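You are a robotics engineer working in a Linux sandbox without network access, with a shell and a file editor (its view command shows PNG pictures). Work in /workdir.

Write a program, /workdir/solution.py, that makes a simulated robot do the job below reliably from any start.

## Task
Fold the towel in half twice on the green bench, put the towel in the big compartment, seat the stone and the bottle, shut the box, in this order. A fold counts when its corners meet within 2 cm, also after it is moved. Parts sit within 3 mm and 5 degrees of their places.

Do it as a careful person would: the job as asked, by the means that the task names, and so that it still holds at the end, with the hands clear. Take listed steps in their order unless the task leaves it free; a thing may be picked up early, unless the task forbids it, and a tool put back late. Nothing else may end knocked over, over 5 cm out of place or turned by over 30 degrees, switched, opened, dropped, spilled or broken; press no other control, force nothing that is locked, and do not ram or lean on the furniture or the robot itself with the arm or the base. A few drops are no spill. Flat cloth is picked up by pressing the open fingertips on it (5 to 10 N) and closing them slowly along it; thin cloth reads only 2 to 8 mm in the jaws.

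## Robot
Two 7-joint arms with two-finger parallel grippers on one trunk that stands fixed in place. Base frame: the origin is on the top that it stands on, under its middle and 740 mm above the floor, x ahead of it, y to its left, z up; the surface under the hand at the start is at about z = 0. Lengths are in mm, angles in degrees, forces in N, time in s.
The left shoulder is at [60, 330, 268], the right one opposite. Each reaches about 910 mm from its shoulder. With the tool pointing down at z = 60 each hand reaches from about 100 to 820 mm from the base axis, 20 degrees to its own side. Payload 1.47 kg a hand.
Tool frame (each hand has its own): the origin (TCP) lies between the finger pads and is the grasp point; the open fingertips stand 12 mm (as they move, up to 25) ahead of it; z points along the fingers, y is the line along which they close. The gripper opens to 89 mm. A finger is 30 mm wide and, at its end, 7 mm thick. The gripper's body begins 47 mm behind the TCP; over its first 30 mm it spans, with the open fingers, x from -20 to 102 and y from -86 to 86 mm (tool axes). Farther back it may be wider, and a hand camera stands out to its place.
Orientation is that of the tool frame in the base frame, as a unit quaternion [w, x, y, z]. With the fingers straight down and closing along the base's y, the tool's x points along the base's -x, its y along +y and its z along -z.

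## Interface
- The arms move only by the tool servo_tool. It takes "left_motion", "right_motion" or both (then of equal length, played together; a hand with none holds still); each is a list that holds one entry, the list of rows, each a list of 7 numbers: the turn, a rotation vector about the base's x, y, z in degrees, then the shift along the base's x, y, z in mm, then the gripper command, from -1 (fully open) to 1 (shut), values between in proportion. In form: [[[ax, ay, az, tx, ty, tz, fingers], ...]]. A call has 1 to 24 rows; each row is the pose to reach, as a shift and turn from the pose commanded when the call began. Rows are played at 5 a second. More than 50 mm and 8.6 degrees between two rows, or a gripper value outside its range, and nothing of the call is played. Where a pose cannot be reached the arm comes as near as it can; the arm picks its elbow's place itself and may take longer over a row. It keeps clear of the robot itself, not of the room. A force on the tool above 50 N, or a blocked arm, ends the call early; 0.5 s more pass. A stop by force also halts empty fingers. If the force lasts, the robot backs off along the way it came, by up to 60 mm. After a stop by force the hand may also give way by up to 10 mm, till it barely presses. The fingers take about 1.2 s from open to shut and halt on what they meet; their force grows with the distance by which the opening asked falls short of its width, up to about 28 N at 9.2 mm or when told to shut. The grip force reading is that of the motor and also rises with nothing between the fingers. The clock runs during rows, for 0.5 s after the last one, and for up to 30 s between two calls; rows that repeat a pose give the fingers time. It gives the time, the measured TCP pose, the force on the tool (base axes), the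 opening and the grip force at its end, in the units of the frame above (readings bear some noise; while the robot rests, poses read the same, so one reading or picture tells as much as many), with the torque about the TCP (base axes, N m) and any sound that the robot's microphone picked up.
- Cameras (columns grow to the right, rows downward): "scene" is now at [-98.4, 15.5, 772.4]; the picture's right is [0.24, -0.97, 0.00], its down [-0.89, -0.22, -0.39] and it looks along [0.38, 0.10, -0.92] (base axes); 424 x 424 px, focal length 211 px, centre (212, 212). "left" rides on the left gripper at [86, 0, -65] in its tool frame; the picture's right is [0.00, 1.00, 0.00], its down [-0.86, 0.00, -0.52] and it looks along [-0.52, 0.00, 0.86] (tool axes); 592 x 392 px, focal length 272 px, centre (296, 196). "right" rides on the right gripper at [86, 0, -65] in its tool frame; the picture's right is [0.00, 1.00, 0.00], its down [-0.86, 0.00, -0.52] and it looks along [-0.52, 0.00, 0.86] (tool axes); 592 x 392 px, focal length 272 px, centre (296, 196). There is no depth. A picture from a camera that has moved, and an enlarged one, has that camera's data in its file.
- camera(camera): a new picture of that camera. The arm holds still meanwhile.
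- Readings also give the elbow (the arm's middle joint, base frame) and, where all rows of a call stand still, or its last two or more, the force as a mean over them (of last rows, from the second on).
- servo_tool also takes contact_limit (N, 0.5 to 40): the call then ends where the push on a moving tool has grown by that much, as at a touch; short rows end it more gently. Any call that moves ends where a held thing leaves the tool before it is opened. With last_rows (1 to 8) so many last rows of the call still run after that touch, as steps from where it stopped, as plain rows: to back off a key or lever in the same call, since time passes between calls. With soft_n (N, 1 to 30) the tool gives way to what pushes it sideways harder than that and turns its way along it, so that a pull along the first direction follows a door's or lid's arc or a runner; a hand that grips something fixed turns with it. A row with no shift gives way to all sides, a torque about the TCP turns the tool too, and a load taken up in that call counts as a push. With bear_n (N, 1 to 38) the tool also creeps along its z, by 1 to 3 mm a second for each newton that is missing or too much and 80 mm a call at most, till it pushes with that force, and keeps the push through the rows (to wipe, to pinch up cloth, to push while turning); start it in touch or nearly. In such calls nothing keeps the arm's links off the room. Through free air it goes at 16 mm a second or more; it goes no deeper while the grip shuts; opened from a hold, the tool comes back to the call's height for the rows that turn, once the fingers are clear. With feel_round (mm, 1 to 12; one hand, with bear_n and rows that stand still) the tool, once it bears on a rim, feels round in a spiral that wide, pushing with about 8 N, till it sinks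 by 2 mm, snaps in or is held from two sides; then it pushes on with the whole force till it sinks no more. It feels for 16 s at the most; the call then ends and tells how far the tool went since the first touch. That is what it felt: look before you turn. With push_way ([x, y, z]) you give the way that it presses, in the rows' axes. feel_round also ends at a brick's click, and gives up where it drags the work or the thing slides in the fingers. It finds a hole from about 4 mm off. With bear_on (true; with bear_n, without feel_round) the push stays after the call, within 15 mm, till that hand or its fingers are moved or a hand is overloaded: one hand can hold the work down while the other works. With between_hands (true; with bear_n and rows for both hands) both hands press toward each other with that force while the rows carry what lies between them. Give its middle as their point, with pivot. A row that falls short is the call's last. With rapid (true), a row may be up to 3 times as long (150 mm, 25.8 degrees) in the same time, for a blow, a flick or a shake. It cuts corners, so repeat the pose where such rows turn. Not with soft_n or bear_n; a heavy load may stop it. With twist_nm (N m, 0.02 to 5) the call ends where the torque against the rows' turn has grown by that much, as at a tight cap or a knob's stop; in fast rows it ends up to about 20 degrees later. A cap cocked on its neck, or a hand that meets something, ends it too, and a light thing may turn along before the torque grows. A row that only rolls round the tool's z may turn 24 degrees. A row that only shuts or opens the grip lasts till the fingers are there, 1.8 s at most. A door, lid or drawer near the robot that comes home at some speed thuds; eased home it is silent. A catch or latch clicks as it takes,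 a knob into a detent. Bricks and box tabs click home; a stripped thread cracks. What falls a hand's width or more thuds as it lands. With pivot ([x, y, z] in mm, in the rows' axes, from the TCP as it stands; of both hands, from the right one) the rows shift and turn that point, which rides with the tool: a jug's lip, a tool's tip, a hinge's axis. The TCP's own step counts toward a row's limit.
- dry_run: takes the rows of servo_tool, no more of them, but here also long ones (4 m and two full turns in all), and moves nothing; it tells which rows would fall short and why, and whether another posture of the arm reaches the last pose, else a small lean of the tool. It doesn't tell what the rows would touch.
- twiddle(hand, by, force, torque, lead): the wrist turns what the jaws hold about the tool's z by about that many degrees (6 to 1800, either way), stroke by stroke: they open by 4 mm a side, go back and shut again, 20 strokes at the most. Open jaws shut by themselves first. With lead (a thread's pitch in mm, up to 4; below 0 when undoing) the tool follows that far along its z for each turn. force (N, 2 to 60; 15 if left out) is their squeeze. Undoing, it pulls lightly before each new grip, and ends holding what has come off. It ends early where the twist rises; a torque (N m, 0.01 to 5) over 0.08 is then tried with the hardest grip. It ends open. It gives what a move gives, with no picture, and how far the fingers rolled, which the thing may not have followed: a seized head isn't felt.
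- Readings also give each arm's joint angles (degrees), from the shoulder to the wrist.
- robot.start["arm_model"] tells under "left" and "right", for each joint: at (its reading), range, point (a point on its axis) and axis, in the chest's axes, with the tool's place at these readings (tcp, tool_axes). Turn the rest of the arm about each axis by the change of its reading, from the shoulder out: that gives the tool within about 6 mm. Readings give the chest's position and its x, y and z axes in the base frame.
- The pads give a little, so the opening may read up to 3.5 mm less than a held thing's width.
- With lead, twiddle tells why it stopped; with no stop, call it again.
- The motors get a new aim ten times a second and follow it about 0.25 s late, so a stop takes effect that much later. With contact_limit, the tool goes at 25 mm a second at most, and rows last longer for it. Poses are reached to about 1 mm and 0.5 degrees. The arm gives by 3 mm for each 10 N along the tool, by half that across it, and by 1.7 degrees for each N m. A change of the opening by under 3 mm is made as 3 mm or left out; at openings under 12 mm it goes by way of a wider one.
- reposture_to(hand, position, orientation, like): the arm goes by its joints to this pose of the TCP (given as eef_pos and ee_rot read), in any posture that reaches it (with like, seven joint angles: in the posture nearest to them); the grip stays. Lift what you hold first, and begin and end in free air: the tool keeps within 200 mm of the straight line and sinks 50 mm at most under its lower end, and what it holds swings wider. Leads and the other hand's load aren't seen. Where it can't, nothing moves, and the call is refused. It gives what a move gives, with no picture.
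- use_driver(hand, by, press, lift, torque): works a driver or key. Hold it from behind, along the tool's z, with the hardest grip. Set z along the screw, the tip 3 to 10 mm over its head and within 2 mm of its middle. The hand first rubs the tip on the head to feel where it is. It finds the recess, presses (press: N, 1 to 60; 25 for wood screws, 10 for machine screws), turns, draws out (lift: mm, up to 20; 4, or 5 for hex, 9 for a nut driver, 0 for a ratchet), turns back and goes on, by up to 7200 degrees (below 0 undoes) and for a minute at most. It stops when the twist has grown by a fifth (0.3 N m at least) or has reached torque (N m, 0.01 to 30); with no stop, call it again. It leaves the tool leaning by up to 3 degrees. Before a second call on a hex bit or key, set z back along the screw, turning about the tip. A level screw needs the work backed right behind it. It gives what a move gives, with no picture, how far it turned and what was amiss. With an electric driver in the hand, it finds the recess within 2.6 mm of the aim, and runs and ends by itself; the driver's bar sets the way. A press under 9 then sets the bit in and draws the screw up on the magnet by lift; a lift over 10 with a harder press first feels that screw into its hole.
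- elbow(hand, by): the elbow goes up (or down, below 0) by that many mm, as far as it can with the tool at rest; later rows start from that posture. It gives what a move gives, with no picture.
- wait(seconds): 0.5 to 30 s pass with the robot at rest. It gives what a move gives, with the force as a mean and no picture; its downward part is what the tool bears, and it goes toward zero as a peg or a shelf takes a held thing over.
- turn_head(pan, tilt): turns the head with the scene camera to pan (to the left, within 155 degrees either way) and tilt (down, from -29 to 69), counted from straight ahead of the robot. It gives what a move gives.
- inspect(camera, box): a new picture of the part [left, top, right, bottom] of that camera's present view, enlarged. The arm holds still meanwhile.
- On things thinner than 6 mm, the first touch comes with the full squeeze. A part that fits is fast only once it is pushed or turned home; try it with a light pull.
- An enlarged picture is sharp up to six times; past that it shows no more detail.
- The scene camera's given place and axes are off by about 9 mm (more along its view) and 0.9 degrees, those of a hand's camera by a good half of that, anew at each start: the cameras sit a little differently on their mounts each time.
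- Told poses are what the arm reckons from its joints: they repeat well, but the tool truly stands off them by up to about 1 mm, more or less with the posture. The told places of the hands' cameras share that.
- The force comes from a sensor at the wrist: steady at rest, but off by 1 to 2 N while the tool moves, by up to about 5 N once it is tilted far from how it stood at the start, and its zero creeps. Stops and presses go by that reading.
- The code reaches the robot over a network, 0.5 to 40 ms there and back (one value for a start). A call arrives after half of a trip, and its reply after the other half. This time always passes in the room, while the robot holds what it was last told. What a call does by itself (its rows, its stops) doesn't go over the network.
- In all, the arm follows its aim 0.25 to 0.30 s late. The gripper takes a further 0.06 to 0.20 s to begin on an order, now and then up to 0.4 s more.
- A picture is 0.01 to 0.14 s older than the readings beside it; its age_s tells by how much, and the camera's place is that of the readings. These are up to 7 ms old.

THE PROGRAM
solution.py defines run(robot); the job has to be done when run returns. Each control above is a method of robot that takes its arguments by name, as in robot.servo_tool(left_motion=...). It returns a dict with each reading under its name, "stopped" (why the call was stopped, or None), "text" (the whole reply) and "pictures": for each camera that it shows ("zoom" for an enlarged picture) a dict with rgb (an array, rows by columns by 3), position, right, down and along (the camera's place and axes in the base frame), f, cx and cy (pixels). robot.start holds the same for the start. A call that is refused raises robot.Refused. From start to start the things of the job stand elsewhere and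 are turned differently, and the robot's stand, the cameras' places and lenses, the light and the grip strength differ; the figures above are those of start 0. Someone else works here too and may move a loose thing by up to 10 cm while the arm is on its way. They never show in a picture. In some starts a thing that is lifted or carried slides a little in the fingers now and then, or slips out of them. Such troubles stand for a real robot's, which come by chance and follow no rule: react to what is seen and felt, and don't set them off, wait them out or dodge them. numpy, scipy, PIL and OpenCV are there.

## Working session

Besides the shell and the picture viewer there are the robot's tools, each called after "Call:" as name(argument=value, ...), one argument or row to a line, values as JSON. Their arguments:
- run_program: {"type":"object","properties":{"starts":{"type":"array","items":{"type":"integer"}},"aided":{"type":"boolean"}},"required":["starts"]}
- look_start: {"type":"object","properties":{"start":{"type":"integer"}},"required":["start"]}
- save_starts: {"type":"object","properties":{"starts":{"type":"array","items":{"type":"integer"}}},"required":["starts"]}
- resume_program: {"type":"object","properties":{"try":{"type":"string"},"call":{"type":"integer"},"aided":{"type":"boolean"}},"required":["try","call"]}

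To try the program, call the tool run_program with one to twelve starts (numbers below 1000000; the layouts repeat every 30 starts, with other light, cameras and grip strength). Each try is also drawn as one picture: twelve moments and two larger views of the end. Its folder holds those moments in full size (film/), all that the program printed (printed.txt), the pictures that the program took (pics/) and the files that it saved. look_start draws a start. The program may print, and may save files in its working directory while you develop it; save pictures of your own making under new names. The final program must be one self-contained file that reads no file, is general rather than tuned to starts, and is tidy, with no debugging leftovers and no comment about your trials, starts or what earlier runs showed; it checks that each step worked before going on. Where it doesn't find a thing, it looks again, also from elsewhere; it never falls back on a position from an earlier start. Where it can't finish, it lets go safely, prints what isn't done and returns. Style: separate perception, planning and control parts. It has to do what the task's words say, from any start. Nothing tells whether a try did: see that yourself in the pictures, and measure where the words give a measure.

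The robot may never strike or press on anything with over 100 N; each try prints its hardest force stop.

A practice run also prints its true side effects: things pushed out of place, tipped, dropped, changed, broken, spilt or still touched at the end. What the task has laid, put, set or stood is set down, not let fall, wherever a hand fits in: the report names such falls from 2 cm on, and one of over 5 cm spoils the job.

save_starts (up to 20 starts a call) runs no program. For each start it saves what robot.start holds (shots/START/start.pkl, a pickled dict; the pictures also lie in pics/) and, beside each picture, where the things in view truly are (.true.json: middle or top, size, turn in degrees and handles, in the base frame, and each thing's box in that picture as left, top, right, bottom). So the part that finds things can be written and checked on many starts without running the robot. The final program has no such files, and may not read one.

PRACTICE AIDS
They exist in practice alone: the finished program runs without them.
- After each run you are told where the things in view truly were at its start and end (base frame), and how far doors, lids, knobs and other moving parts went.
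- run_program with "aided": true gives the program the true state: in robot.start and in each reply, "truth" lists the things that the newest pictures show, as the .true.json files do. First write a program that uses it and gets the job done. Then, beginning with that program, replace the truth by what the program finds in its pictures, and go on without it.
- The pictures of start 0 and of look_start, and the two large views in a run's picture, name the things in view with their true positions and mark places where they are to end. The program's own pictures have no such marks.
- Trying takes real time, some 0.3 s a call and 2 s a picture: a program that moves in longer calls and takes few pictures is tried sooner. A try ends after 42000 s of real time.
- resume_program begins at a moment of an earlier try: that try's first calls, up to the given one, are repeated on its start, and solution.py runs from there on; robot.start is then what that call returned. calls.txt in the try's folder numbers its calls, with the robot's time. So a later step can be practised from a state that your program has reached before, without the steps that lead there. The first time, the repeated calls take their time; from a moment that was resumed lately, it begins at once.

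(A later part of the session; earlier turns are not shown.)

View /workdir/dev/m.png

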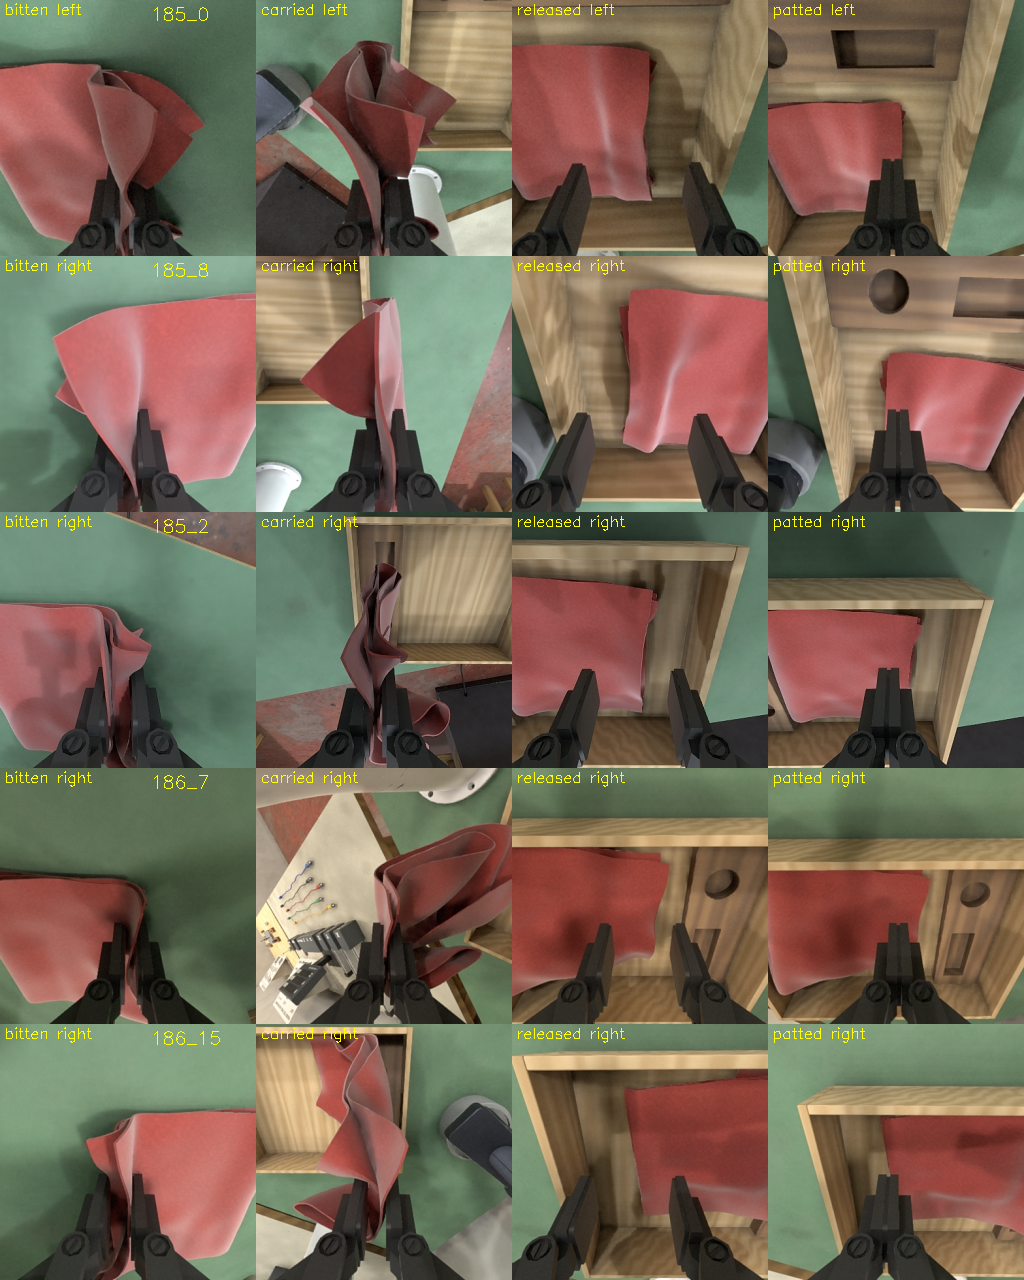

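```bash
cd /workdir && cat > dev/e72.py <<'E'
FIRST, LANE = 70.0, (70.0 if START % 2 else 58.0)
PIN = FIRST - 10
FLIP_AIM = (7.0, 3.0)
BITES["stow"] = Rub(FIRST, 0.0, 0.55, 4.0, 8.0)
Stroke.frames = lambda s, st, along: [placed(st, along, o) for o in s.offsets]
_way, _lifts, _rel = Stroke.way.fget, Stroke.lifts.fget, Stroke.release.fget
Stroke.way = property(lambda s: ((115.0, 215.0), (110.0, 150.0), (60.0, 108.0), (10.0, 72.0), (-28.0, 36.0), (-39.0, 14.0)) if s.kind == 'stow' else _way(s))
Stroke.lifts = property(lambda s: ((25.0, 0.0, 60.0), (75.0, 0.0, 115.0), (90.0, 0.0, 215.0)) if s.kind == 'stow' else _lifts(s))
Stroke.release = property(lambda s: (16., 8.) if s.kind == 'stow' else _rel(s))
def end_hold(tips, side): return Hold(STOW, [placed(placed(tips, 0., 0., 45 * side), PIN - FIRST / 2, -side * LANE)])
_nh = Stroke.next_holds
Stroke.next_holds = lambda s, fr: [end_hold(*s.tips(fr), s.side)] if s.kind == 'flip' else _nh(s, fr)
_fh = folded_holds
def folded_holds(towel, stroke, station):
    h = _fh(towel, stroke, station); _S['side'] = stroke.side
    return [end_hold(placed(placed(h[0].bites[0], 0., 0., -90.), -TIPS_DEPTH), stroke.side)] if h and stroke.kind == 'flip' else h
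_ff = StrokePlanner._free_frames
def _ff1(s, stroke):
    a, b, c = _ff(s, stroke); return (a - [0, 0, 45.] if stroke is STOW else a), b, c
StrokePlanner._free_frames = _ff1
def boxat(): t = _S['truth']['cleaning kit box']; return np.array(t['centre'][:2], float)
def _stow(self, course):
    st = course.station; side = _S['side']; hand = self.hands[0]
    def at(along, h, y=0., tilt=0.): return np.c_[placed(st, along, side * y)[None], [h], [tilt]]
    def see(tag): peek2(tag, self); tw(tag, st); note('BOX', boxat() - b0)
    peek2("carried", self); b0 = boxat()
    self._glide(course.lay, 16.0, settle=1)
    self._check_grip()
    ops = np.r_[5., 10., 16., 16., 20., 24., 28., 33., 38., 42., 48., 56.]
    self._play([at(-39 - o / 2, np.interp(o, (16, 28, 42, 56), (14, 36, 62, 85))) for o in ops], ops)
    see("released")
    w = Rub(14., 80., -.5, -5., 3.); fr = placed(st, 0., side * 40.)[None]
    self._glide([w.state(fr, 14., 85.)], 20.); self._play([self.state], [14.])
    self._glide([w.state(fr, 14., 44.)], 20., settle=2); self._glide([w.state(fr, 14., 12.)], 6., contact_limit=4.)
    self._play([w.state(fr, 14., 11.)] * 5, bear_n=3.)
    z = 11. + (self.arms.pose(hand).point - self.stance[0].pose(self.state[0], 14.).point)[2]; note('Z', z)
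    self.state = w.state(fr, 14., z); fr = placed(st, 38., side * 24.)[None]
    self._glide([w.state(fr, 14., z)], 5., settle=1, bear_n=3.)
    see("dragged")
    self._play([w.state(fr, o, z) for o in w.openings], w.openings, bear_n=4.)
    self._glide([self._at_height(85.0)], 15.0); see("wiped2")
    K = Rect(st[:2], st[2], (0, 0)).inward(KK()) * [1, side]; C = np.array([K[:, 0].min(), K[:, 1].max()])
    if C[0] < -75 or C[1] > 80: return STOW, st
    self._play([self.state], [0.]); out = []
    for d in (40., 20., 14., 8., None):
        fr = (placed(placed(st, C[0], side * C[1], -45. * side), d - 7) if d else placed(st, -52., -side * 20.))[None]
        if d is None or (C[0] + (d - 7) * .707 < -56 or C[1] - (d - 7) * .707 > 56): tilt = -12.
        else: tilt = 0.
        if d is None: break
        S = lambda h: np.c_[fr, [h], [tilt]]
        self._glide([S(max(self.state[0, 3], 35.))], 20.); self._glide([S(25.)], 20., settle=2); self._glide([S(11.)], 6., contact_limit=4.)
        self._play([S(10.)] * 7, bear_n=3.); out.append((d, tilt, round(self._tip_height(), 1)))
        self._glide([S(35.)], 20.)
    note('PROBE', out, np.sort((K - C) @ [.707, -.707]))
    self._glide([self._at_height(85.0)], 15.0); see("patted")
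    return STOW, st
Folder._stow = _stow
LIMIT = 900
E
sh dev/b.sh dev/cloth.py dev/nop.py dev/var.py dev/e72.py && grep -n "landed\|peeled\|wiped\|released\|seen halve\|COURSE" runs/186_start12/log.txt | cut -c1-220 | head; grep -n "STOP\|TROUBLE" runs/186_start5/log.txt runs/186_start6/log.txt | cut -c1-260 | head
```

```text
2:[64 93s] COURSE Stroke(kind='shift', offsets=(0.0,), width=300.0, length=300.0) (Jaw(hand='left', side=-1, lean=0.0),) 17.45 [[299.0, -178.0, 125.0]] [ 329.5 -117.6  125.1]
5:[107 180s] COURSE Stroke(kind='pinch', offsets=(-3.0,), width=0.0, length=300.0) (Jaw(hand='left', side=-1, lean=0.0),) 3.49 [[231.0, -174.0, 109.0]] [ 374. -132.  210.]
26:[203 322s] TOWEL seen halve top 7 [[1,151,1],[-9,-150,1],[-12,-147,2],[-1,152,3]] 3 302
27:[203 322s] COURSE Stroke(kind='flip', offsets=(-75.0,), width=150.0, length=np.float64(309.4308776476781)) (Jaw(hand='right', side=1, lean=0.0),) 6.82 [[268.0, -41.0, -63.0]] [329.    5.4 -63.4]
31:[215 343s] TOWEL peeled 0.00 top 142 [[279,70,1],[126,65,114],[129,69,118],[278,72,3]] 6 191
32:[220 347s] TOWEL landed 1 top 52 [[-4,-1,1],[-53,-13,30],[-32,-6,12],[-5,1,3]] 29 59
33:[225 354s] TOWEL released top 33 [[-4,-1,1],[-73,-29,23],[-21,-18,29],[-5,1,3]] 36 78
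34:[230 362s] TOWEL wiped top 20 [[-30,-1,1],[-18,-10,17],[1,-19,7],[-31,1,3]] 22 38
37:[244 374s] COURSE Stroke(kind='stow', offsets=(0.0,), width=150.0, length=300.0) (Jaw(hand='right', side=-1, lean=0.0),) 4.55 [[425.0, -289.0, -243.0]] [ 310.3  157.  -108.4]
runs/186_start5/log.txt:23:[173 291s] STOP servo_tool stopped in row 5 (left hand): the force on the tool passed its limit at 50 N (the readings are from after the stop) [ -2.2  14.9   0.4 141.  -62.1  59.6 126.8] [ 69.7  23.8 -47.4 128.2  39.7  59.1 -95.9]
runs/186_start5/log.txt:24:[173 292s] TROUBLE stopped in row 5 (left hand): the force on the tool passed its limit at 50 N (the readings are from after the stop); the commanded pose is now the measured one
runs/186_start6/log.txt:10:[147 235s] STOP servo_tool stopped in row 4 (right hand): the held thing left the tool
runs/186_start6/log.txt:47:[293 463s] TROUBLE the hem of the towel stands across the fingers
runs/186_start6/log.txt:50:[311 493s] STOP servo_tool stopped in row 4 (right hand): the held thing left the tool
```

Call:
run_program(
  starts=[0,2,3,4,6,7,8,10,12,14,15,16],
  aided=true,
)

```text
start 0: the program ran to its end; ended at 414 s after 286 calls; force stops 0; side effects: none; picture: runs/187_start0/film.png
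truly, at the start (base frame, mm): towel middle [200.0, 112.0, 16.0], its own corners [[180.0, 106.0, 1.0], [164.0, 37.0, 12.0], [151.0, 84.0, 24.0], [236.0, 231.0, 1.0]], 26% lying open; green bench top [274.0, 112.0, 0.0], turned -90.0 degrees; big compartment top [255.0, -162.0, 6.0], turned -37.0 degrees; cleaning kit box middle [273.0, -138.0, 31.0], turned -37.0 degrees; oilstone middle [38.0, 120.0, 13.0], turned 157.0 degrees; dropper bottle middle [71.0, 542.0, 23.0], turned 163.0 degrees; kit box lid middle [284.0, 424.0, 20.0], turned -29.0 degrees
truly, at the end (base frame, mm): towel middle [260.0, -180.0, 11.0], its own corners [[229.0, -85.0, 13.0], [230.0, -86.0, 7.0], [233.0, -83.0, 8.0], [232.0, -83.0, 9.0]], 26% lying open; green bench top [274.0, 112.0, 0.0], turned -90.0 degrees; big compartment top [254.0, -164.0, 6.0], turned -37.0 degrees; cleaning kit box middle [273.0, -139.0, 31.0], turned -37.0 degrees; oilstone middle [498.0, 572.0, 13.0], turned -23.0 degrees; kit box lid middle [284.0, 424.0, 20.0], turned -29.0 degrees
!a posture was refused: it |halve|8|flip|13|stow|7|16|min

start 2: the program ran to its end; ended at 473 s after 309 calls; force stops 0; side effects: none; picture: runs/187_start2/film.png
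truly, at the start (base frame, mm): towel middle [263.0, -210.0, 16.0], its own corners [[285.0, -199.0, 1.0], [306.0, -176.0, 23.0], [284.0, -136.0, 14.0], [218.0, -295.0, 1.0]], 28% lying open; green bench top [126.0, -187.0, 0.0], turned 89.0 degrees; big compartment top [328.0, 191.0, 6.0], turned 164.0 degrees; cleaning kit box middle [320.0, 162.0, 31.0], turned 164.0 degrees; oilstone middle [425.0, -170.0, 13.0], turned -143.0 degrees; dropper bottle middle [346.0, -352.0, 23.0], turned -98.0 degrees; kit box lid middle [41.0, -532.0, 20.0], turned 89.0 degrees
truly, at the end (base frame, mm): towel middle [311.0, 208.0, 12.0], its own corners [[373.0, 141.0, 7.0], [370.0, 123.0, 10.0], [365.0, 111.0, 9.0], [377.0, 139.0, 9.0]], 27% lying open; green bench top [126.0, -187.0, 0.0], turned 89.0 degrees; big compartment top [328.0, 205.0, 6.0], turned 165.0 degrees; cleaning kit box middle [320.0, 175.0, 31.0], turned 165.0 degrees; oilstone middle [330.0, -539.0, 13.0], turned 81.0 degrees; dropper bottle middle [293.0, -680.0, 23.0], turned -8.0 degrees; kit box lid middle [41.0, -532.0, 20.0], turned 89.0 degrees
shift|halve|8|flip|34|stow|31|16|min

start 3: the program ran to its end; ended at 410 s after 269 calls; force stops 0; side effects: none; picture: runs/187_start3/film.png
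truly, at the start (base frame, mm): towel middle [317.0, -187.0, 16.0], its own corners [[339.0, -185.0, 1.0], [356.0, -121.0, 7.0], [337.0, -122.0, 7.0], [261.0, -284.0, 1.0]], 29% lying open; green bench top [196.0, -212.0, 0.0], turned 95.0 degrees; big compartment top [252.0, 51.0, 6.0], turned -15.0 degrees; cleaning kit box middle [260.0, 81.0, 31.0], turned -15.0 degrees; oilstone middle [355.0, -324.0, 13.0], turned -89.0 degrees; dropper bottle middle [453.0, -502.0, 23.0], turned -139.0 degrees; kit box lid middle [170.0, -620.0, 20.0], turned -135.0 degrees
truly, at the end (base frame, mm): towel middle [241.0, 48.0, 11.0], its own corners [[327.0, 86.0, 19.0], [335.0, 67.0, 7.0], [337.0, 75.0, 7.0], [343.0, 77.0, 15.0]], 26% lying open; green bench top [196.0, -212.0, 0.0], turned 95.0 degrees; big compartment top [245.0, 40.0, 6.0], turned -16.0 degrees; cleaning kit box middle [254.0, 70.0, 31.0], turned -16.0 degrees; oilstone middle [483.0, -653.0, 13.0], turned -89.0 degrees; dropper bottle middle [453.0, -502.0, 23.0], turned -139.0 degrees; kit box lid middle [170.0, -620.0, 20.0], turned -135.0 degrees
shift|halve|5|flip|24|stow|24|15|min

start 4: the program ran to its end; ended at 459 s after 299 calls; force stops 0; side effects: none; picture: runs/187_start4/film.png
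truly, at the start (base frame, mm): towel middle [258.0, -100.0, 17.0], its own corners [[274.0, -101.0, 1.0], [311.0, -44.0, 6.0], [302.0, -35.0, 6.0], [199.0, -192.0, 1.0]], 26% lying open; green bench top [172.0, -148.0, 0.0], turned 93.0 degrees; big compartment top [274.0, 177.0, 6.0], turned -132.0 degrees; cleaning kit box middle [297.0, 156.0, 31.0], turned -132.0 degrees; oilstone middle [435.0, -209.0, 13.0], turned 27.0 degrees; dropper bottle middle [230.0, -328.0, 23.0], turned -27.0 degrees; kit box lid middle [255.0, -597.0, 20.0], turned 80.0 degrees
truly, at the end (base frame, mm): towel middle [272.0, 206.0, 11.0], its own corners [[287.0, 108.0, 7.0], [278.0, 105.0, 8.0], [267.0, 105.0, 8.0], [290.0, 106.0, 9.0]], 26% lying open; green bench top [172.0, -148.0, 0.0], turned 93.0 degrees; big compartment top [280.0, 191.0, 6.0], turned -133.0 degrees; cleaning kit box middle [302.0, 170.0, 31.0], turned -133.0 degrees; oilstone middle [-20.0, -587.0, 13.0], turned -18.0 degrees; dropper bottle middle [-14.0, -690.0, 23.0], turned -27.0 degrees; kit box lid middle [255.0, -597.0, 20.0], turned 80.0 degrees
!hem of T stands across fin|halve|4|flip|29|stow|23|17|min

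start 6: the program ran to its end; ended at 421 s after 286 calls; force stops 0; side effects: none; picture: runs/187_start6/film.png
truly, at the start (base frame, mm): towel middle [362.0, -228.0, 15.0], its own corners [[379.0, -208.0, 1.0], [401.0, -161.0, 12.0], [402.0, -211.0, 26.0], [313.0, -344.0, 1.0]], 28% lying open; green bench top [199.0, -209.0, 0.0], turned 96.0 degrees; big compartment top [193.0, 124.0, 6.0], turned -162.0 degrees; cleaning kit box middle [203.0, 95.0, 31.0], turned -162.0 degrees; oilstone middle [477.0, -340.0, 13.0], turned -31.0 degrees; dropper bottle middle [473.0, -469.0, 23.0], turned -20.0 degrees; kit box lid middle [307.0, -517.0, 20.0], turned 172.0 degrees
truly, at the end (base frame, mm): towel middle [218.0, 104.0, 12.0], its own corners [[131.0, 160.0, 8.0], [132.0, 161.0, 10.0], [144.0, 169.0, 7.0], [132.0, 151.0, 7.0]], 25% lying open; green bench top [199.0, -209.0, 0.0], turned 96.0 degrees; big compartment top [207.0, 126.0, 6.0], turned -164.0 degrees; cleaning kit box middle [216.0, 96.0, 31.0], turned -164.0 degrees; kit box lid middle [307.0, -517.0, 20.0], turned 172.0 degrees
halve|14|flip|16|stow|22|16|min

start 7: the program ran to its end; ended at 415 s after 269 calls; force stops 0; side effects: none; picture: runs/187_start7/film.png
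truly, at the start (base frame, mm): towel middle [245.0, 151.0, 14.0], its own corners [[224.0, 144.0, 1.0], [199.0, 108.0, 24.0], [198.0, 90.0, 19.0], [312.0, 257.0, 1.0]], 29% lying open; green bench top [304.0, 104.0, 0.0], turned -94.0 degrees; big compartment top [284.0, -271.0, 6.0], turned -39.0 degrees; cleaning kit box middle [303.0, -247.0, 31.0], turned -39.0 degrees; oilstone middle [70.0, 151.0, 13.0], turned 37.0 degrees; kit box lid middle [407.0, 464.0, 20.0], turned -141.0 degrees
truly, at the end (base frame, mm): towel middle [258.0, -279.0, 10.0], its own corners [[349.0, -290.0, 7.0], [363.0, -278.0, 12.0], [363.0, -272.0, 7.0], [357.0, -292.0, 8.0]], 27% lying open; green bench top [304.0, 104.0, 0.0], turned -94.0 degrees; big compartment top [271.0, -280.0, 6.0], turned -40.0 degrees; cleaning kit box middle [291.0, -256.0, 31.0], turned -40.0 degrees; oilstone middle [70.0, 151.0, 13.0], turned 37.0 degrees; dropper bottle middle [163.0, 443.0, 23.0], turned 67.0 degrees; kit box lid middle [514.0, 549.0, 20.0], turned 84.0 degrees
halve|6|flip|15|stow|23|16|min

start 8: the program ran to its end; ended at 465 s after 311 calls; force stops 0; side effects: none; picture: runs/187_start8/film.png
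truly, at the start (base frame, mm): towel middle [220.0, -145.0, 15.0], its own corners [[241.0, -145.0, 1.0], [281.0, -96.0, 4.0], [270.0, -136.0, 23.0], [138.0, -231.0, 1.0]], 28% lying open; green bench top [175.0, -183.0, 0.0], turned 95.0 degrees; big compartment top [188.0, 89.0, 6.0], turned 7.0 degrees; cleaning kit box middle [184.0, 120.0, 31.0], turned 7.0 degrees; oilstone middle [387.0, -29.0, 13.0], turned -171.0 degrees; dropper bottle middle [503.0, -595.0, 23.0], turned -45.0 degrees; kit box lid middle [301.0, -436.0, 20.0], turned 86.0 degrees
truly, at the end (base frame, mm): towel middle [211.0, 76.0, 11.0], its own corners [[123.0, 119.0, 7.0], [132.0, 138.0, 9.0], [134.0, 146.0, 7.0], [123.0, 125.0, 7.0]], 26% lying open; green bench top [175.0, -183.0, 0.0], turned 95.0 degrees; big compartment top [194.0, 74.0, 6.0], turned 7.0 degrees; cleaning kit box middle [190.0, 104.0, 31.0], turned 7.0 degrees; oilstone middle [55.0, -585.0, 13.0], turned -126.0 degrees; kit box lid middle [306.0, -610.0, 20.0], turned 100.0 degrees
!a posture was refused: it |shift|halve|4|flip|31|stow|29|17|min

start 10: the program ran to its end; ended at 418 s after 290 calls; force stops 0; side effects: none; picture: runs/187_start10/film.png
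truly, at the start (base frame, mm): towel middle [313.0, -142.0, 18.0], its own corners [[331.0, -134.0, 1.0], [345.0, -89.0, 25.0], [344.0, -82.0, 29.0], [264.0, -241.0, 1.0]], 26% lying open; green bench top [162.0, -165.0, 0.0], turned 87.0 degrees; big compartment top [221.0, 153.0, 6.0], turned -110.0 degrees; cleaning kit box middle [250.0, 142.0, 31.0], turned -110.0 degrees; oilstone middle [295.0, -299.0, 13.0], turned -113.0 degrees; dropper bottle middle [298.0, -406.0, 23.0], turned -178.0 degrees; kit box lid middle [95.0, -567.0, 20.0], turned -38.0 degrees
truly, at the end (base frame, mm): towel middle [187.0, 104.0, 21.0], its own corners [[279.0, 182.0, 8.0], [215.0, 10.0, 1.0], [263.0, 167.0, 7.0], [282.0, 177.0, 7.0]], 29% lying open; green bench top [162.0, -165.0, 0.0], turned 87.0 degrees; big compartment top [210.0, 140.0, 6.0], turned -109.0 degrees; cleaning kit box middle [240.0, 129.0, 31.0], turned -109.0 degrees; kit box lid middle [95.0, -567.0, 20.0], turned -38.0 degrees
!hem of T stands across fin|halve|5|flip|13|stow|184|15|min

start 12: the program ran to its end; ended at 451 s after 294 calls; force stops 0; side effects: none; picture: runs/187_start12/film.png
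truly, at the start (base frame, mm): towel middle [312.0, -173.0, 17.0], its own corners [[333.0, -167.0, 1.0], [371.0, -119.0, 12.0], [370.0, -162.0, 26.0], [246.0, -274.0, 1.0]], 27% lying open; green bench top [161.0, -174.0, 0.0], turned 87.0 degrees; big compartment top [312.0, 158.0, 6.0], turned -18.0 degrees; cleaning kit box middle [322.0, 188.0, 31.0], turned -18.0 degrees; oilstone middle [182.0, -347.0, 13.0], turned 22.0 degrees; dropper bottle middle [434.0, -297.0, 23.0], turned -116.0 degrees; kit box lid middle [151.0, -562.0, 20.0], turned -164.0 degrees
truly, at the end (base frame, mm): towel middle [327.0, 139.0, 10.0], its own corners [[265.0, 212.0, 7.0], [270.0, 218.0, 13.0], [275.0, 227.0, 8.0], [267.0, 226.0, 7.0]], 26% lying open; green bench top [161.0, -174.0, 0.0], turned 87.0 degrees; big compartment top [312.0, 140.0, 6.0], turned -18.0 degrees; cleaning kit box middle [321.0, 170.0, 31.0], turned -18.0 degrees; dropper bottle middle [-77.0, -646.0, 23.0], turned 112.0 degrees; kit box lid middle [151.0, -562.0, 20.0], turned -164.0 degrees; yellow plug middle [317.0, 780.0, 7.0], turned 177.0 degrees; red plug middle [397.0, 780.0, 7.0], turned 177.0 degrees; blue plug middle [477.0, 771.0, 7.0], turned 177.0 degrees
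shift|halve|3|flip|15|stow|18|16|min

start 14: the program ran to its end; ended at 526 s after 338 calls; force stops 0; side effects: none; picture: runs/187_start14/film.png
truly, at the start (base frame, mm): towel middle [204.0, -149.0, 18.0], its own corners [[186.0, -159.0, 1.0], [185.0, -228.0, 18.0], [191.0, -217.0, 14.0], [250.0, -73.0, 1.0]], 24% lying open; green bench top [298.0, -143.0, 0.0], turned -89.0 degrees; big compartment top [345.0, -383.0, 6.0], turned 142.0 degrees; cleaning kit box middle [326.0, -407.0, 31.0], turned 142.0 degrees; oilstone middle [75.0, -78.0, 13.0], turned 0.0 degrees; dropper bottle middle [310.0, 62.0, 23.0], turned 34.0 degrees; kit box lid middle [362.0, 231.0, 20.0], turned 87.0 degrees
truly, at the end (base frame, mm): towel middle [322.0, -379.0, 12.0], its own corners [[421.0, -387.0, 11.0], [416.0, -399.0, 7.0], [422.0, -387.0, 7.0], [423.0, -384.0, 7.0]], 25% lying open; green bench top [298.0, -143.0, 0.0], turned -89.0 degrees; big compartment top [345.0, -383.0, 6.0], turned 142.0 degrees; cleaning kit box middle [326.0, -407.0, 31.0], turned 142.0 degrees; dropper bottle middle [515.0, -497.0, 23.0], turned 123.0 degrees; kit box lid middle [466.0, 299.0, 20.0], turned -108.0 degrees
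spread|halve|16|flip|10|stow|17|17|min

start 15: the program ran to its end; ended at 453 s after 307 calls; force stops 0; side effects: none; picture: runs/187_start15/film.png
truly, at the start (base frame, mm): towel middle [230.0, -130.0, 16.0], its own corners [[249.0, -126.0, 1.0], [281.0, -99.0, 27.0], [282.0, -97.0, 27.0], [157.0, -223.0, 1.0]], 26% lying open; green bench top [156.0, -174.0, 0.0], turned 96.0 degrees; big compartment top [244.0, 143.0, 6.0], turned 128.0 degrees; cleaning kit box middle [220.0, 124.0, 31.0], turned 128.0 degrees; oilstone middle [446.0, -339.0, 13.0], turned -32.0 degrees; dropper bottle middle [192.0, -363.0, 23.0], turned 122.0 degrees; kit box lid middle [327.0, -545.0, 20.0], turned 85.0 degrees
truly, at the end (base frame, mm): towel middle [263.0, 137.0, 10.0], its own corners [[172.0, 170.0, 12.0], [170.0, 168.0, 7.0], [165.0, 171.0, 8.0], [166.0, 173.0, 9.0]], 26% lying open; green bench top [156.0, -174.0, 0.0], turned 96.0 degrees; big compartment top [259.0, 149.0, 6.0], turned 127.0 degrees; cleaning kit box middle [234.0, 130.0, 31.0], turned 127.0 degrees; oilstone middle [62.0, -607.0, 13.0], turned 14.0 degrees; dropper bottle middle [-48.0, -551.0, 23.0], turned 78.0 degrees; kit box lid middle [327.0, -545.0, 20.0], turned 85.0 degrees
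shift|halve|3|flip|14|stow|8|17|min

start 16: the program ran to its end; ended at 503 s after 297 calls; force stops 0; side effects: none; picture: runs/187_start16/film.png
truly, at the start (base frame, mm): towel middle [292.0, -169.0, 16.0], its own corners [[313.0, -167.0, 1.0], [352.0, -137.0, 18.0], [347.0, -132.0, 24.0], [219.0, -271.0, 1.0]], 28% lying open; green bench top [201.0, -202.0, 0.0], turned 94.0 degrees; big compartment top [217.0, 79.0, 6.0], turned -149.0 degrees; cleaning kit box middle [233.0, 52.0, 31.0], turned -149.0 degrees; oilstone middle [459.0, -191.0, 13.0], turned -173.0 degrees; dropper bottle middle [413.0, -310.0, 23.0], turned 96.0 degrees; kit box lid middle [342.0, -531.0, 20.0], turned -152.0 degrees
truly, at the end (base frame, mm): towel middle [425.0, -265.0, 2.0], its own corners [[440.0, -429.0, 3.0], [449.0, -433.0, 1.0], [546.0, -145.0, 1.0], [545.0, -152.0, 8.0]], 52% lying open; green bench top [201.0, -202.0, 0.0], turned 94.0 degrees; big compartment top [217.0, 79.0, 6.0], turned -149.0 degrees; cleaning kit box middle [233.0, 52.0, 31.0], turned -149.0 degrees; dropper bottle middle [12.0, -606.0, 23.0], turned -174.0 degrees; kit box lid middle [368.0, -607.0, 20.0], turned 104.0 degrees
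!stone is not in fingers|!hem of T stands across fin|!hem of T stands across fin|!hem of T stands across fin|spread|halve|10|304|16|min
```

```bash
cd /workdir && python3 dev/sa.py "rel|drag|wiped2|patt" 187; for s in 0 2 3 4 6 7 8 10 12 14 15; do echo -n "$s "; grep -h "PROBE" runs/187_start$s/log.txt | cut -d']' -f2- | tr '\n' ' '; echo; done; cat dev/fa.py; python3 dev/fa.py 185 186 187
```

```text
187_0 pre 1,-2 3,1 9,3 w9.9 | rel (-76,43,7) -5,2,4 -9,2,12 -8,6,24 =26 | dra (-67,47,7) -4,-2,1 -5,0,7 -5,4,17 =18 | wip (-46,65,7) -5,-1,1 -5,0,2 -1,1,6 =7 | pat (-47,65,7) -4,0,1 -4,0,2 0,2,6 =7
187_2 pre 4,8 -28,-3 -15,7 w8.8 | rel (-63,53,9) -4,3,13 -29,-6,1 -18,3,14 =29 | dra (-38,54,7) 0,5,2 -29,2,5 -13,5,8 =29 | wip (-35,56,7) -1,5,2 -30,0,5 -17,3,4 =30 | pat (-36,57,7) -1,4,2 -31,0,2 -18,2,3 =31
187_3 pre -1,1 1,4 8,-20 w10.9 | rel (-72,60,7) -6,1,0 -13,6,6 8,-15,47 =51 | dra (-36,72,7) -8,-1,0 -11,5,5 -7,-19,30 =37 | wip (-37,76,7) -8,0,0 -12,5,8 -16,-13,12 =24
187_4 pre -1,3 -23,-15 -11,-8 w6.5 | rel (-77,47,7) 1,4,1 -9,-14,1 -4,0,10 =20 | dra (-48,51,7) 2,3,2 -14,-14,0 -5,-3,3 =23 | wip (-41,56,7) 1,4,2 -16,-12,1 -9,-4,3 =23 | pat (-42,56,7) 0,3,2 -16,-13,1 -8,-5,1 =23
187_6 pre -8,-14 0,-4 -7,-9 w7.2 | rel (-64,52,7) -10,-13,0 -21,-4,20 -17,-5,5 =29 | dra (-42,56,7) -14,-14,0 -12,-4,7 -12,-5,0 =20 | wip (-33,58,7) -17,-15,0 -13,-6,2 -15,-6,0 =22 | pat (-33,58,7) -17,-14,0 -14,-4,3 -15,-5,1 =22
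187_7 pre -1,4 -13,-4 -1,0 w6.8 | rel (-62,54,7) -7,13,6 -16,1,0 -19,9,21 =29 | dra (-38,57,7) -3,8,1 -19,-4,0 -16,4,12 =20 | wip (-27,63,7) -3,9,1 -22,0,0 -16,4,7 =21 | pat (-27,63,7) -4,8,1 -23,0,0 -18,4,5 =23
187_8 pre 0,4 -23,-18 -10,-10 w9.9 | rel (-67,56,10) -4,-1,12 -14,-12,5 -15,-10,16 =24 | dra (-38,57,7) -4,-1,1 -21,-13,0 -16,-11,8 =24 | wip (-36,60,7) -4,0,1 -22,-13,0 -15,-11,4 =25 | pat (-37,61,7) -5,-1,0 -25,-14,0 -17,-11,2 =29
187_10 pre 1,3 3,6 10,4 w10.9 | rel (130,50,1) -196,-5,6 -212,7,6 -215,2,7 =215 | dra (131,35,1) -168,-1,6 -184,12,6 -187,7,7 =187 | wip (137,43,1) -164,-9,6 -179,6,6 -182,1,7 =182 | pat (137,43,1) -164,-8,6 -180,7,6 -184,2,7 =184
187_12 pre -1,1 -7,-5 8,-1 w8.1 | rel (-74,54,9) -9,2,-2 -8,-4,1 -6,2,21 =23 | dra (-49,56,7) -14,-1,0 -16,-8,1 -5,-2,13 =17 | wip (-38,60,7) -14,2,0 -17,-5,1 -8,-3,6 =18 | pat (-37,60,7) -14,3,0 -18,-4,1 -8,-2,6 =18
187_14 pre -6,-4 -5,-6 0,-7 w9.2 | rel (-65,53,7) -5,-1,0 -7,-2,0 -7,-2,8 =11 | dra (-35,63,7) -13,-3,0 -15,-4,0 -12,-5,3 =16 | wip (-30,68,7) -11,-3,0 -14,-5,0 -11,-5,6 =15 | pat (-30,67,7) -14,-2,0 -17,-3,0 -13,-3,4 =17
187_15 pre 2,-2 3,-1 12,-1 w7.3 | rel (-84,55,7) -3,6,0 -1,9,2 2,5,11 =12 | dra (-52,62,7) 0,6,1 2,8,2 7,3,7 =10 | wip (-43,66,7) -2,4,1 1,6,2 3,0,6 =8 | pat (-43,65,7) -2,5,1 0,6,2 3,0,5 =8
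187_16 
0  PROBE [(40.0, 0.0, np.float64(11.3)), (20.0, -12.0, np.float64(12.1)), (14.0, -12.0, np.float64(11.7)), (8.0, -12.0, np.float64(10.9))] [0.4 1.6 3.  4.1] 
2  PROBE [(40.0, 0.0, np.float64(10.1)), (20.0, -12.0, np.float64(9.7)), (14.0, -12.0, np.float64(8.8)), (8.0, -12.0, np.float64(8.2))] [ 3.1 10.6 20.7 24.4] 
3 
4  PROBE [(40.0, 0.0, np.float64(10.9)), (20.0, 0.0, np.float64(8.8)), (14.0, 0.0, np.float64(6.5)), (8.0, -12.0, np.float64(7.0))] [10.6 11.1 12.  14.1] 
6  PROBE [(40.0, 0.0, np.float64(11.1)), (20.0, 0.0, np.float64(9.7)), (14.0, 0.0, np.float64(8.9)), (8.0, -12.0, np.float64(8.9))] [ 5.2  6.5 10.2 12.2] 
7  PROBE [(40.0, 0.0, np.float64(11.2)), (20.0, -12.0, np.float64(10.4)), (14.0, -12.0, np.float64(9.4)), (8.0, -12.0, np.float64(8.6))] [ 6.2  6.9 13.2 20.8] 
8  PROBE [(40.0, 0.0, np.float64(10.9)), (20.0, 0.0, np.float64(9.0)), (14.0, 0.0, np.float64(7.6)), (8.0, -12.0, np.float64(8.3))] [ 9.5 12.3 12.8 15.3] 
10  PROBE [(40.0, 0.0, np.float64(10.0)), (20.0, 0.0, np.float64(8.9)), (14.0, 0.0, np.float64(8.8)), (8.0, 0.0, np.float64(8.5))] [  2.4   3.9  23.4 133. ] 
12  PROBE [(40.0, 0.0, np.float64(11.1)), (20.0, 0.0, np.float64(10.3)), (14.0, -12.0, np.float64(9.9)), (8.0, -12.0, np.float64(8.9))] [ 2.5  5.1 10.1 14.1] 
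14  PROBE [(40.0, 0.0, np.float64(11.1)), (20.0, -12.0, np.float64(11.4)), (14.0, -12.0, np.float64(11.3)), (8.0, -12.0, np.float64(10.4))] [ 3.3  3.7  5.5 10. ] 
15  PROBE [(40.0, 0.0, np.float64(11.6)), (20.0, -12.0, np.float64(12.1)), (14.0, -12.0, np.float64(11.6)), (8.0, -12.0, np.float64(11.1))] [1.2 1.9 5.5 7.2] 
import sys,glob,re,numpy as np
# flip analysis: tips relative to the lower pair, side-normalised (y>0 into the cloth): L2-L1, L3, L4
for d in sorted(sum([glob.glob(f'/workdir/runs/{r}_start*') for r in sys.argv[1:]],[]),key=lambda d:(d.split('_')[0],int(d.split('start')[1])%2,int(d.split('start')[1]))):
    on=False; out=[]; pre=None
    for l in open(d+'/log.txt'):
        m=re.search(r'TOWEL (\w+).*?(\[\[.*\]\]) (\d+) (\d+)',l)
        if m and m[1]=='seen' and not on: pre=np.array(eval(m[2]))
        if 'COURSE' in l:
            on="'flip'" in l; order=None
            if on: side=-1 if 'offsets=(-' in l else 1
        if on and 'bitten [' in l and 'TOWEL' not in l: out.append('w'+l.split('[(')[1].split(',')[0])
        if on and m:
            K=np.array(eval(m[2]),float)
            if m[1]=='peeled': i=np.argsort(-K[:,0]); order=sorted(i[:2],key=lambda k:pre[k,2])+sorted(i[2:],key=lambda k:-pre[k,2])
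            elif order and m[1] not in('landed','bitten'):
                K=K[order]*[1,side,1]; c=K[:2].mean(0)*[1,1,0]; f=lambda v:','.join(str(int(round(x))) for x in v)
                out.append((f'B({f((K[1]-K[0])[:2])}) ' if m[1]=='released' else '')+(f'{m[1][:3]} {f(K[2]-c)} {f(K[3]-c)} ' if m[1]!='seen' else '')+f'={m[4]}')
            if m[1]=='seen': pre=np.array(eval(m[2])); on=False
    print(d.split('/')[-1].replace('start',''),' '.join(out))
185_0 w5.3 B(0,5) rel -5,-4,4 -14,-6,16 =21 wip -6,-6,3 -12,-6,7 =16 =16
185_2 w6.0 B(-2,-8) rel 3,4,13 -10,-5,12 =18 wip 5,3,7 -9,-6,6 =16 =16
185_4 w6.8 B(4,4) rel -10,4,10 -3,-4,9 =14 wip -9,4,9 -2,-4,7 =13 =13
185_6 w5.6 B(5,6) rel 4,4,4 -2,0,9 =10 wip 4,3,4 -2,-1,7 =9 =9
185_8 w6.1 B(0,2) rel -8,-4,9 -15,0,10 =18 wip -8,-4,6 -16,-2,8 =17 =17
185_10 w7.7 B(-1,0) rel -4,-2,4 -14,-2,7 =15 wip -3,-2,4 -13,-2,7 =15 =15
185_12 w6.5 B(1,-3) rel 34,16,1 16,8,3 =36 wip 34,14,1 23,8,1 =38 =38
185_16 w6.9 B(-1,3) rel 6,12,4 -4,-4,10 =18 wip 5,11,4 -5,-3,9 =17 =17
185_3 w6.4 B(2,5) rel -1,0,5 -8,6,8 =13 wip -2,-2,3 -8,3,6 =11 =11
185_5 w7.2 B(2,1) rel 6,6,5 -4,0,11 =13 wip 5,4,5 -4,0,10 =11 =11
185_7 w7.2 B(3,6) rel 6,-11,2 2,-7,6 =14 wip 4,-10,1 2,-8,6 =14 =14
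185_15 w6.4 B(1,-4) rel 6,3,9 -4,1,13 =13 wip 7,4,7 -4,0,11 =12 =12
186_0 w7.3 B(-1,3) rel 0,2,4 -8,6,13 =16 wip -1,0,4 -6,4,6 =10 =10
186_2 w4.4 B(-2,-2) rel 5,1,10 -9,7,17 =20 wip 6,2,8 -8,5,14 =16 =16
186_4 w6.8 B(0,1) rel -1,-2,3 -7,2,7 =9 wip -2,-2,3 -9,2,6 =10 =10
186_6 w11.2 B(1,4) rel 4,26,4 -146,-42,1 =164 wip 4,26,4 -144,-38,1 =162 =162
186_8 w5.1 B(-1,3) rel -4,-4,5 -10,-2,10 =14 wip -3,-4,3 -10,-4,6 =12 =12
186_10 w7.7 B(2,4) rel -2,-2,7 -9,1,9 =12 wip -2,-1,6 -8,1,8 =12 =12
186_12 w6.8 B(-1,-2) rel -16,18,29 -68,29,23 =78 wip 32,19,7 12,10,17 =38 =38
186_16 w6.3 B(0,0) rel -5,1,8 -11,4,9 =14 wip -6,0,6 -12,4,7 =14 =14
186_3 w6.4 B(-1,-10) rel 4,1,9 -10,-1,8 =13 wip 4,2,5 -8,-2,6 =14 =14
186_5 
186_7 w7.2 B(3,3) rel 6,-8,3 4,-4,11 =11 wip 6,-8,4 4,-4,8 =11 =11
186_15 w6.8 B(-3,2) rel -2,-2,7 -12,-4,11 =17 wip -2,-4,4 -12,-4,6 =14 =14
187_0 w5.9 B(-2,2) rel -1,-1,3 -9,-2,12 =15 wip -2,-2,3 -8,-4,10 =13 =13
187_2 w6.8 B(-6,-8) rel 15,14,7 0,3,8 =26 wip 30,7,1 17,-3,6 =34 =34
187_4 w5.9 B(1,-3) rel -10,16,34 -12,12,41 =43 wip 22,16,8 10,10,8 =29 =29
187_6 w3.2 B(7,12) rel -16,1,34 4,8,4 =37 wip -4,-3,5 3,2,4 =16 =16
187_8 w6.5 B(0,-5) rel -29,22,25 -55,24,44 =74 wip 23,20,6 10,12,9 =31 =31
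187_10 w6.4 B(-1,-3) rel -2,-4,6 -8,-2,8 =12 wip -2,-4,5 -10,-2,8 =13 =13
187_12 w7.1 B(1,0) rel 8,6,6 -12,5,12 =19 wip 6,6,5 -8,2,6 =15 =15
187_14 w6.9 B(6,3) rel 2,4,3 -5,4,16 =17 wip 2,4,3 -3,5,8 =10 =10
187_16 
187_3 w6.4 B(1,0) rel -2,-2,9 -14,17,17 =27 wip -2,-4,9 -8,20,10 =24 =24
187_7 w7.2 B(1,-4) rel 12,6,3 0,2,12 =16 wip 12,6,3 0,2,11 =15 =15
187_15 w5.5 B(-2,2) rel -2,1,9 -11,1,10 =15 wip -2,0,5 -11,0,8 =14 =14
```

```bash
cd /workdir && for r in 185_start12 186_start12 186_start6 187_start{0,2,3,4,6,7,8,10,12,14,15}; do echo -n "$r "; grep "COURSE.*flip" runs/$r/log.txt | sed -E 's/.*offsets=\(([-0-9.]*).*float64\(([0-9]*).*hand=(.......).*side=([-0-9]*).*\[\[(.*)\]\].*/\1 \2 \3 \4 \5/' | tr '\n' ' '; awk '/COURSE.*flip/{f=1} f&&/level|TOWEL bitten|landed/{sub(/^\[[^]]*\] /,""); sub(/TOWEL /,""); printf "%s | ", $0} /wiped /{f=0}' runs/$r/log.txt; echo; done; cat dev/vs.py; grep -n "bitten\|landed\|released\|wiped " runs/187_start8/log.txt | cut -c1-40
```

```text
185_start12 -75.0 307 'right' 1 270.0, -46.0, -59.0 level 0.0 0.02 8.4 | bitten top 28 [[285,72,1],[6,58,8],[10,65,11],[287,74,2]] 9 282 | landed -0 top 55 [[-4,-2,1],[-54,-6,16],[-33,-3,11],[-3,1,3]] 21 53 | 
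186_start12 -75.0 309 'right' 1 268.0, -41.0, -63.0 level 0.0 -0.07 8.6 | bitten top 25 [[287,73,1],[2,57,13],[6,61,16],[288,76,3]] 7 287 | landed 1 top 52 [[-4,-1,1],[-53,-13,30],[-32,-6,12],[-5,1,3]] 29 59 | 
186_start6 75.0 312 'right' -1 359.0, -295.0, 66.0 level 0.0 0.25 7.0 | bitten top 28 [[7,-64,25],[-4,-56,7],[289,-76,1],[290,-72,3]] 22 294 | landed -1 top 36 [[-3,16,15],[-174,-25,1],[-7,1,1],[-6,5,3]] 17 177 | 
187_start0 -75.0 309 'left', -1 451.0, 286.0, -82.0 level 0.0 0.21 8.5 | bitten top 31 [[3,60,1],[293,75,1],[292,73,3],[10,48,31]] 33 290 | landed 0 top 50 [[-69,-15,28],[0,-1,1],[-2,-2,3],[-38,-20,50]] 38 75 | 
187_start2 -75.0 308 'right' 1 304.0, -99.0, -76.0 level 0.0 -0.26 8.5 | bitten top 29 [[289,66,1],[6,55,1],[18,62,24],[286,74,5]] 27 283 | landed 2 top 42 [[-1,-5,1],[-36,-8,34],[-30,-8,27],[-8,3,7]] 12 48 | 
187_start3 75.0 309 'right' -1 448.0, -393.0, 94.0 level 0.0 0.25 7.2 | bitten top 33 [[4,-42,11],[291,-75,1],[292,-76,3],[8,-57,33]] 27 290 | landed -1 top 47 [[-34,18,23],[-2,1,1],[-1,0,3],[-30,4,34]] 18 43 | 
187_start4 -75.0 312 'right' 1 336.0, -71.0, -83.0 level 0.0 2.53 9.1 | level -0.67 2.17 8.1 | level -1.33 0.73 7.8 | level -1.74 -0.65 8.4 | bitten top 19 [[289,73,1],[5,56,14],[7,62,19],[290,75,3]] 8 287 | landed -0 top 32 [[-7,-2,1],[-49,-10,32],[-42,-9,11],[-6,1,3]] 22 53 | 
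187_start6 75.0 315 'right' -1 357.0, -290.0, 64.0 level 0.0 0.24 6.3 | bitten top 32 [[12,-69,25],[-3,-50,1],[289,-76,1],[296,-64,3]] 34 299 | landed -2 top 44 [[-3,16,17],[-59,14,38],[-10,-1,1],[-3,12,3]] 15 66 | 
187_start7 75.0 311 'left', -1 306.0, -14.0, 67.0 level 0.0 -0.03 7.7 | bitten top 20 [[294,-71,1],[1,-57,1],[4,-63,19],[294,-76,4]] 19 293 | landed 0 top 37 [[-5,3,1],[-58,7,26],[-30,4,37],[-4,-1,2]] 31 59 | 
187_start8 -75.0 310 'right' 1 403.0, -17.0, -79.0 level 0.0 -0.15 8.2 | bitten top 24 [[287,75,1],[1,53,8],[6,56,23],[287,79,2]] 16 288 | landed 0 top 51 [[-5,-2,1],[-72,-27,25],[-39,-13,7],[-5,2,2]] 37 77 | 
187_start10 75.0 309 'right' -1 391.0, -368.0, 108.0 level 0.0 0.06 8.7 | bitten top 27 [[3,-59,1],[292,-72,1],[291,-75,2],[1,-61,2]] 3 291 | landed 1 top 47 [[-61,9,32],[0,3,1],[-1,0,2],[-56,3,32]] 8 69 | 
187_start12 -75.0 309 'right' 1 270.0, -36.0, -65.0 level 0.0 -0.25 8.3 | bitten top 31 [[287,75,1],[-4,58,5],[3,59,24],[289,76,3]] 20 293 | landed -0 top 52 [[-5,0,1],[-61,-18,49],[-31,-5,38],[-5,1,3]] 35 76 | 
187_start14 75.0 313 'right' -1 430.0, -201.0, 93.0 level 0.0 0.12 7.3 | bitten top 31 [[-2,-56,4],[287,-77,2],[294,-73,3],[13,-55,31]] 31 296 | landed -0 top 41 [[-77,26,26],[-8,-2,2],[-2,1,3],[-15,20,27]] 33 83 | 
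187_start15 75.0 311 'right' -1 412.0, -308.0, 113.0 level 0.0 0.07 7.4 | bitten top 24 [[1,-59,1],[294,-76,1],[293,-73,3],[3,-56,4]] 4 293 | landed 0 top 43 [[-67,12,23],[-1,0,1],[-3,2,3],[-63,12,26]] 5 70 | 
import sys,pickle,cv2,numpy as np
ims=[]
for a in sys.argv[1:]:
    if '_' in a: r=a; continue
    im=np.asarray(pickle.load(open(f'/workdir/runs/{r}/v{int(a):03d}.pkl','rb'))['pic']['rgb']); h,w=im.shape[:2]
    im=cv2.resize((255*(im[:,(w-h)//2:][:,:h]/255)**.8).astype(np.uint8),(256,256),interpolation=cv2.INTER_AREA); cv2.putText(im,r.replace('start','')+' '+a,(3,14),0,.5,(255,255,0)); ims.append(im[...,::-1])
n=min(7,len(ims)); ims+=[0*ims[0]]*(-len(ims)%n)
cv2.imwrite('/workdir/dev/m.png',np.vstack([np.hstack(ims[i:i+n]) for i in range(0,len(ims),n)]))
8:[114 188s] TOWEL bitten top 49 [[1,-12
9:[114 188s] bitten [(2.7, 8.4)]
30:[228 348s] TOWEL bitten top 24 [[287,
31:[228 348s] bitten [(6.5, 18.5)]
33:[235 357s] TOWEL landed 0 top 51 [[-5
34:[240 363s] TOWEL released top 44 [[-5
35:[245 372s] TOWEL wiped top 21 [[-23,-
40:[269 399s] TOWEL bitten top 46 [[15,-
41:[269 399s] bitten [(9.9, 19.9)]
42:[275 415s] TOWEL released top 33 [[-6
```

```bash
cd /workdir && A=""; for r in 187_start8 186_start12 187_start4 187_start2 187_start15; do n=$(awk '/COURSE.*flip/{f=1} f&&/TOWEL (bitten|peeled|landed|released|wiped) /{print substr($1,2)} /wiped /{f=0}' runs/$r/log.txt | tr '\n' ' '); set -- $n; m=$(ls runs/$r/v*.pkl | sed 's/.*v\([0-9]*\).pkl/\1/' | awk -v a=$2 -v b=$3 '$1>a&&$1<b'); A="$A $r $1 $2 $m $3 $4 $5"; done; echo $A; sed -i 's/n=min(7,len(ims))/import os; n=min(int(os.environ.get("N",7)),len(ims))/' dev/vs.py; N=6 python3 dev/vs.py $A
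```

```text
187_start8 228 230 232 235 240 245 186_start12 213 215 217 220 225 230 187_start4 216 218 220 223 228 233 187_start2 226 228 230 233 238 243 187_start15 223 225 227 230 235 240
```

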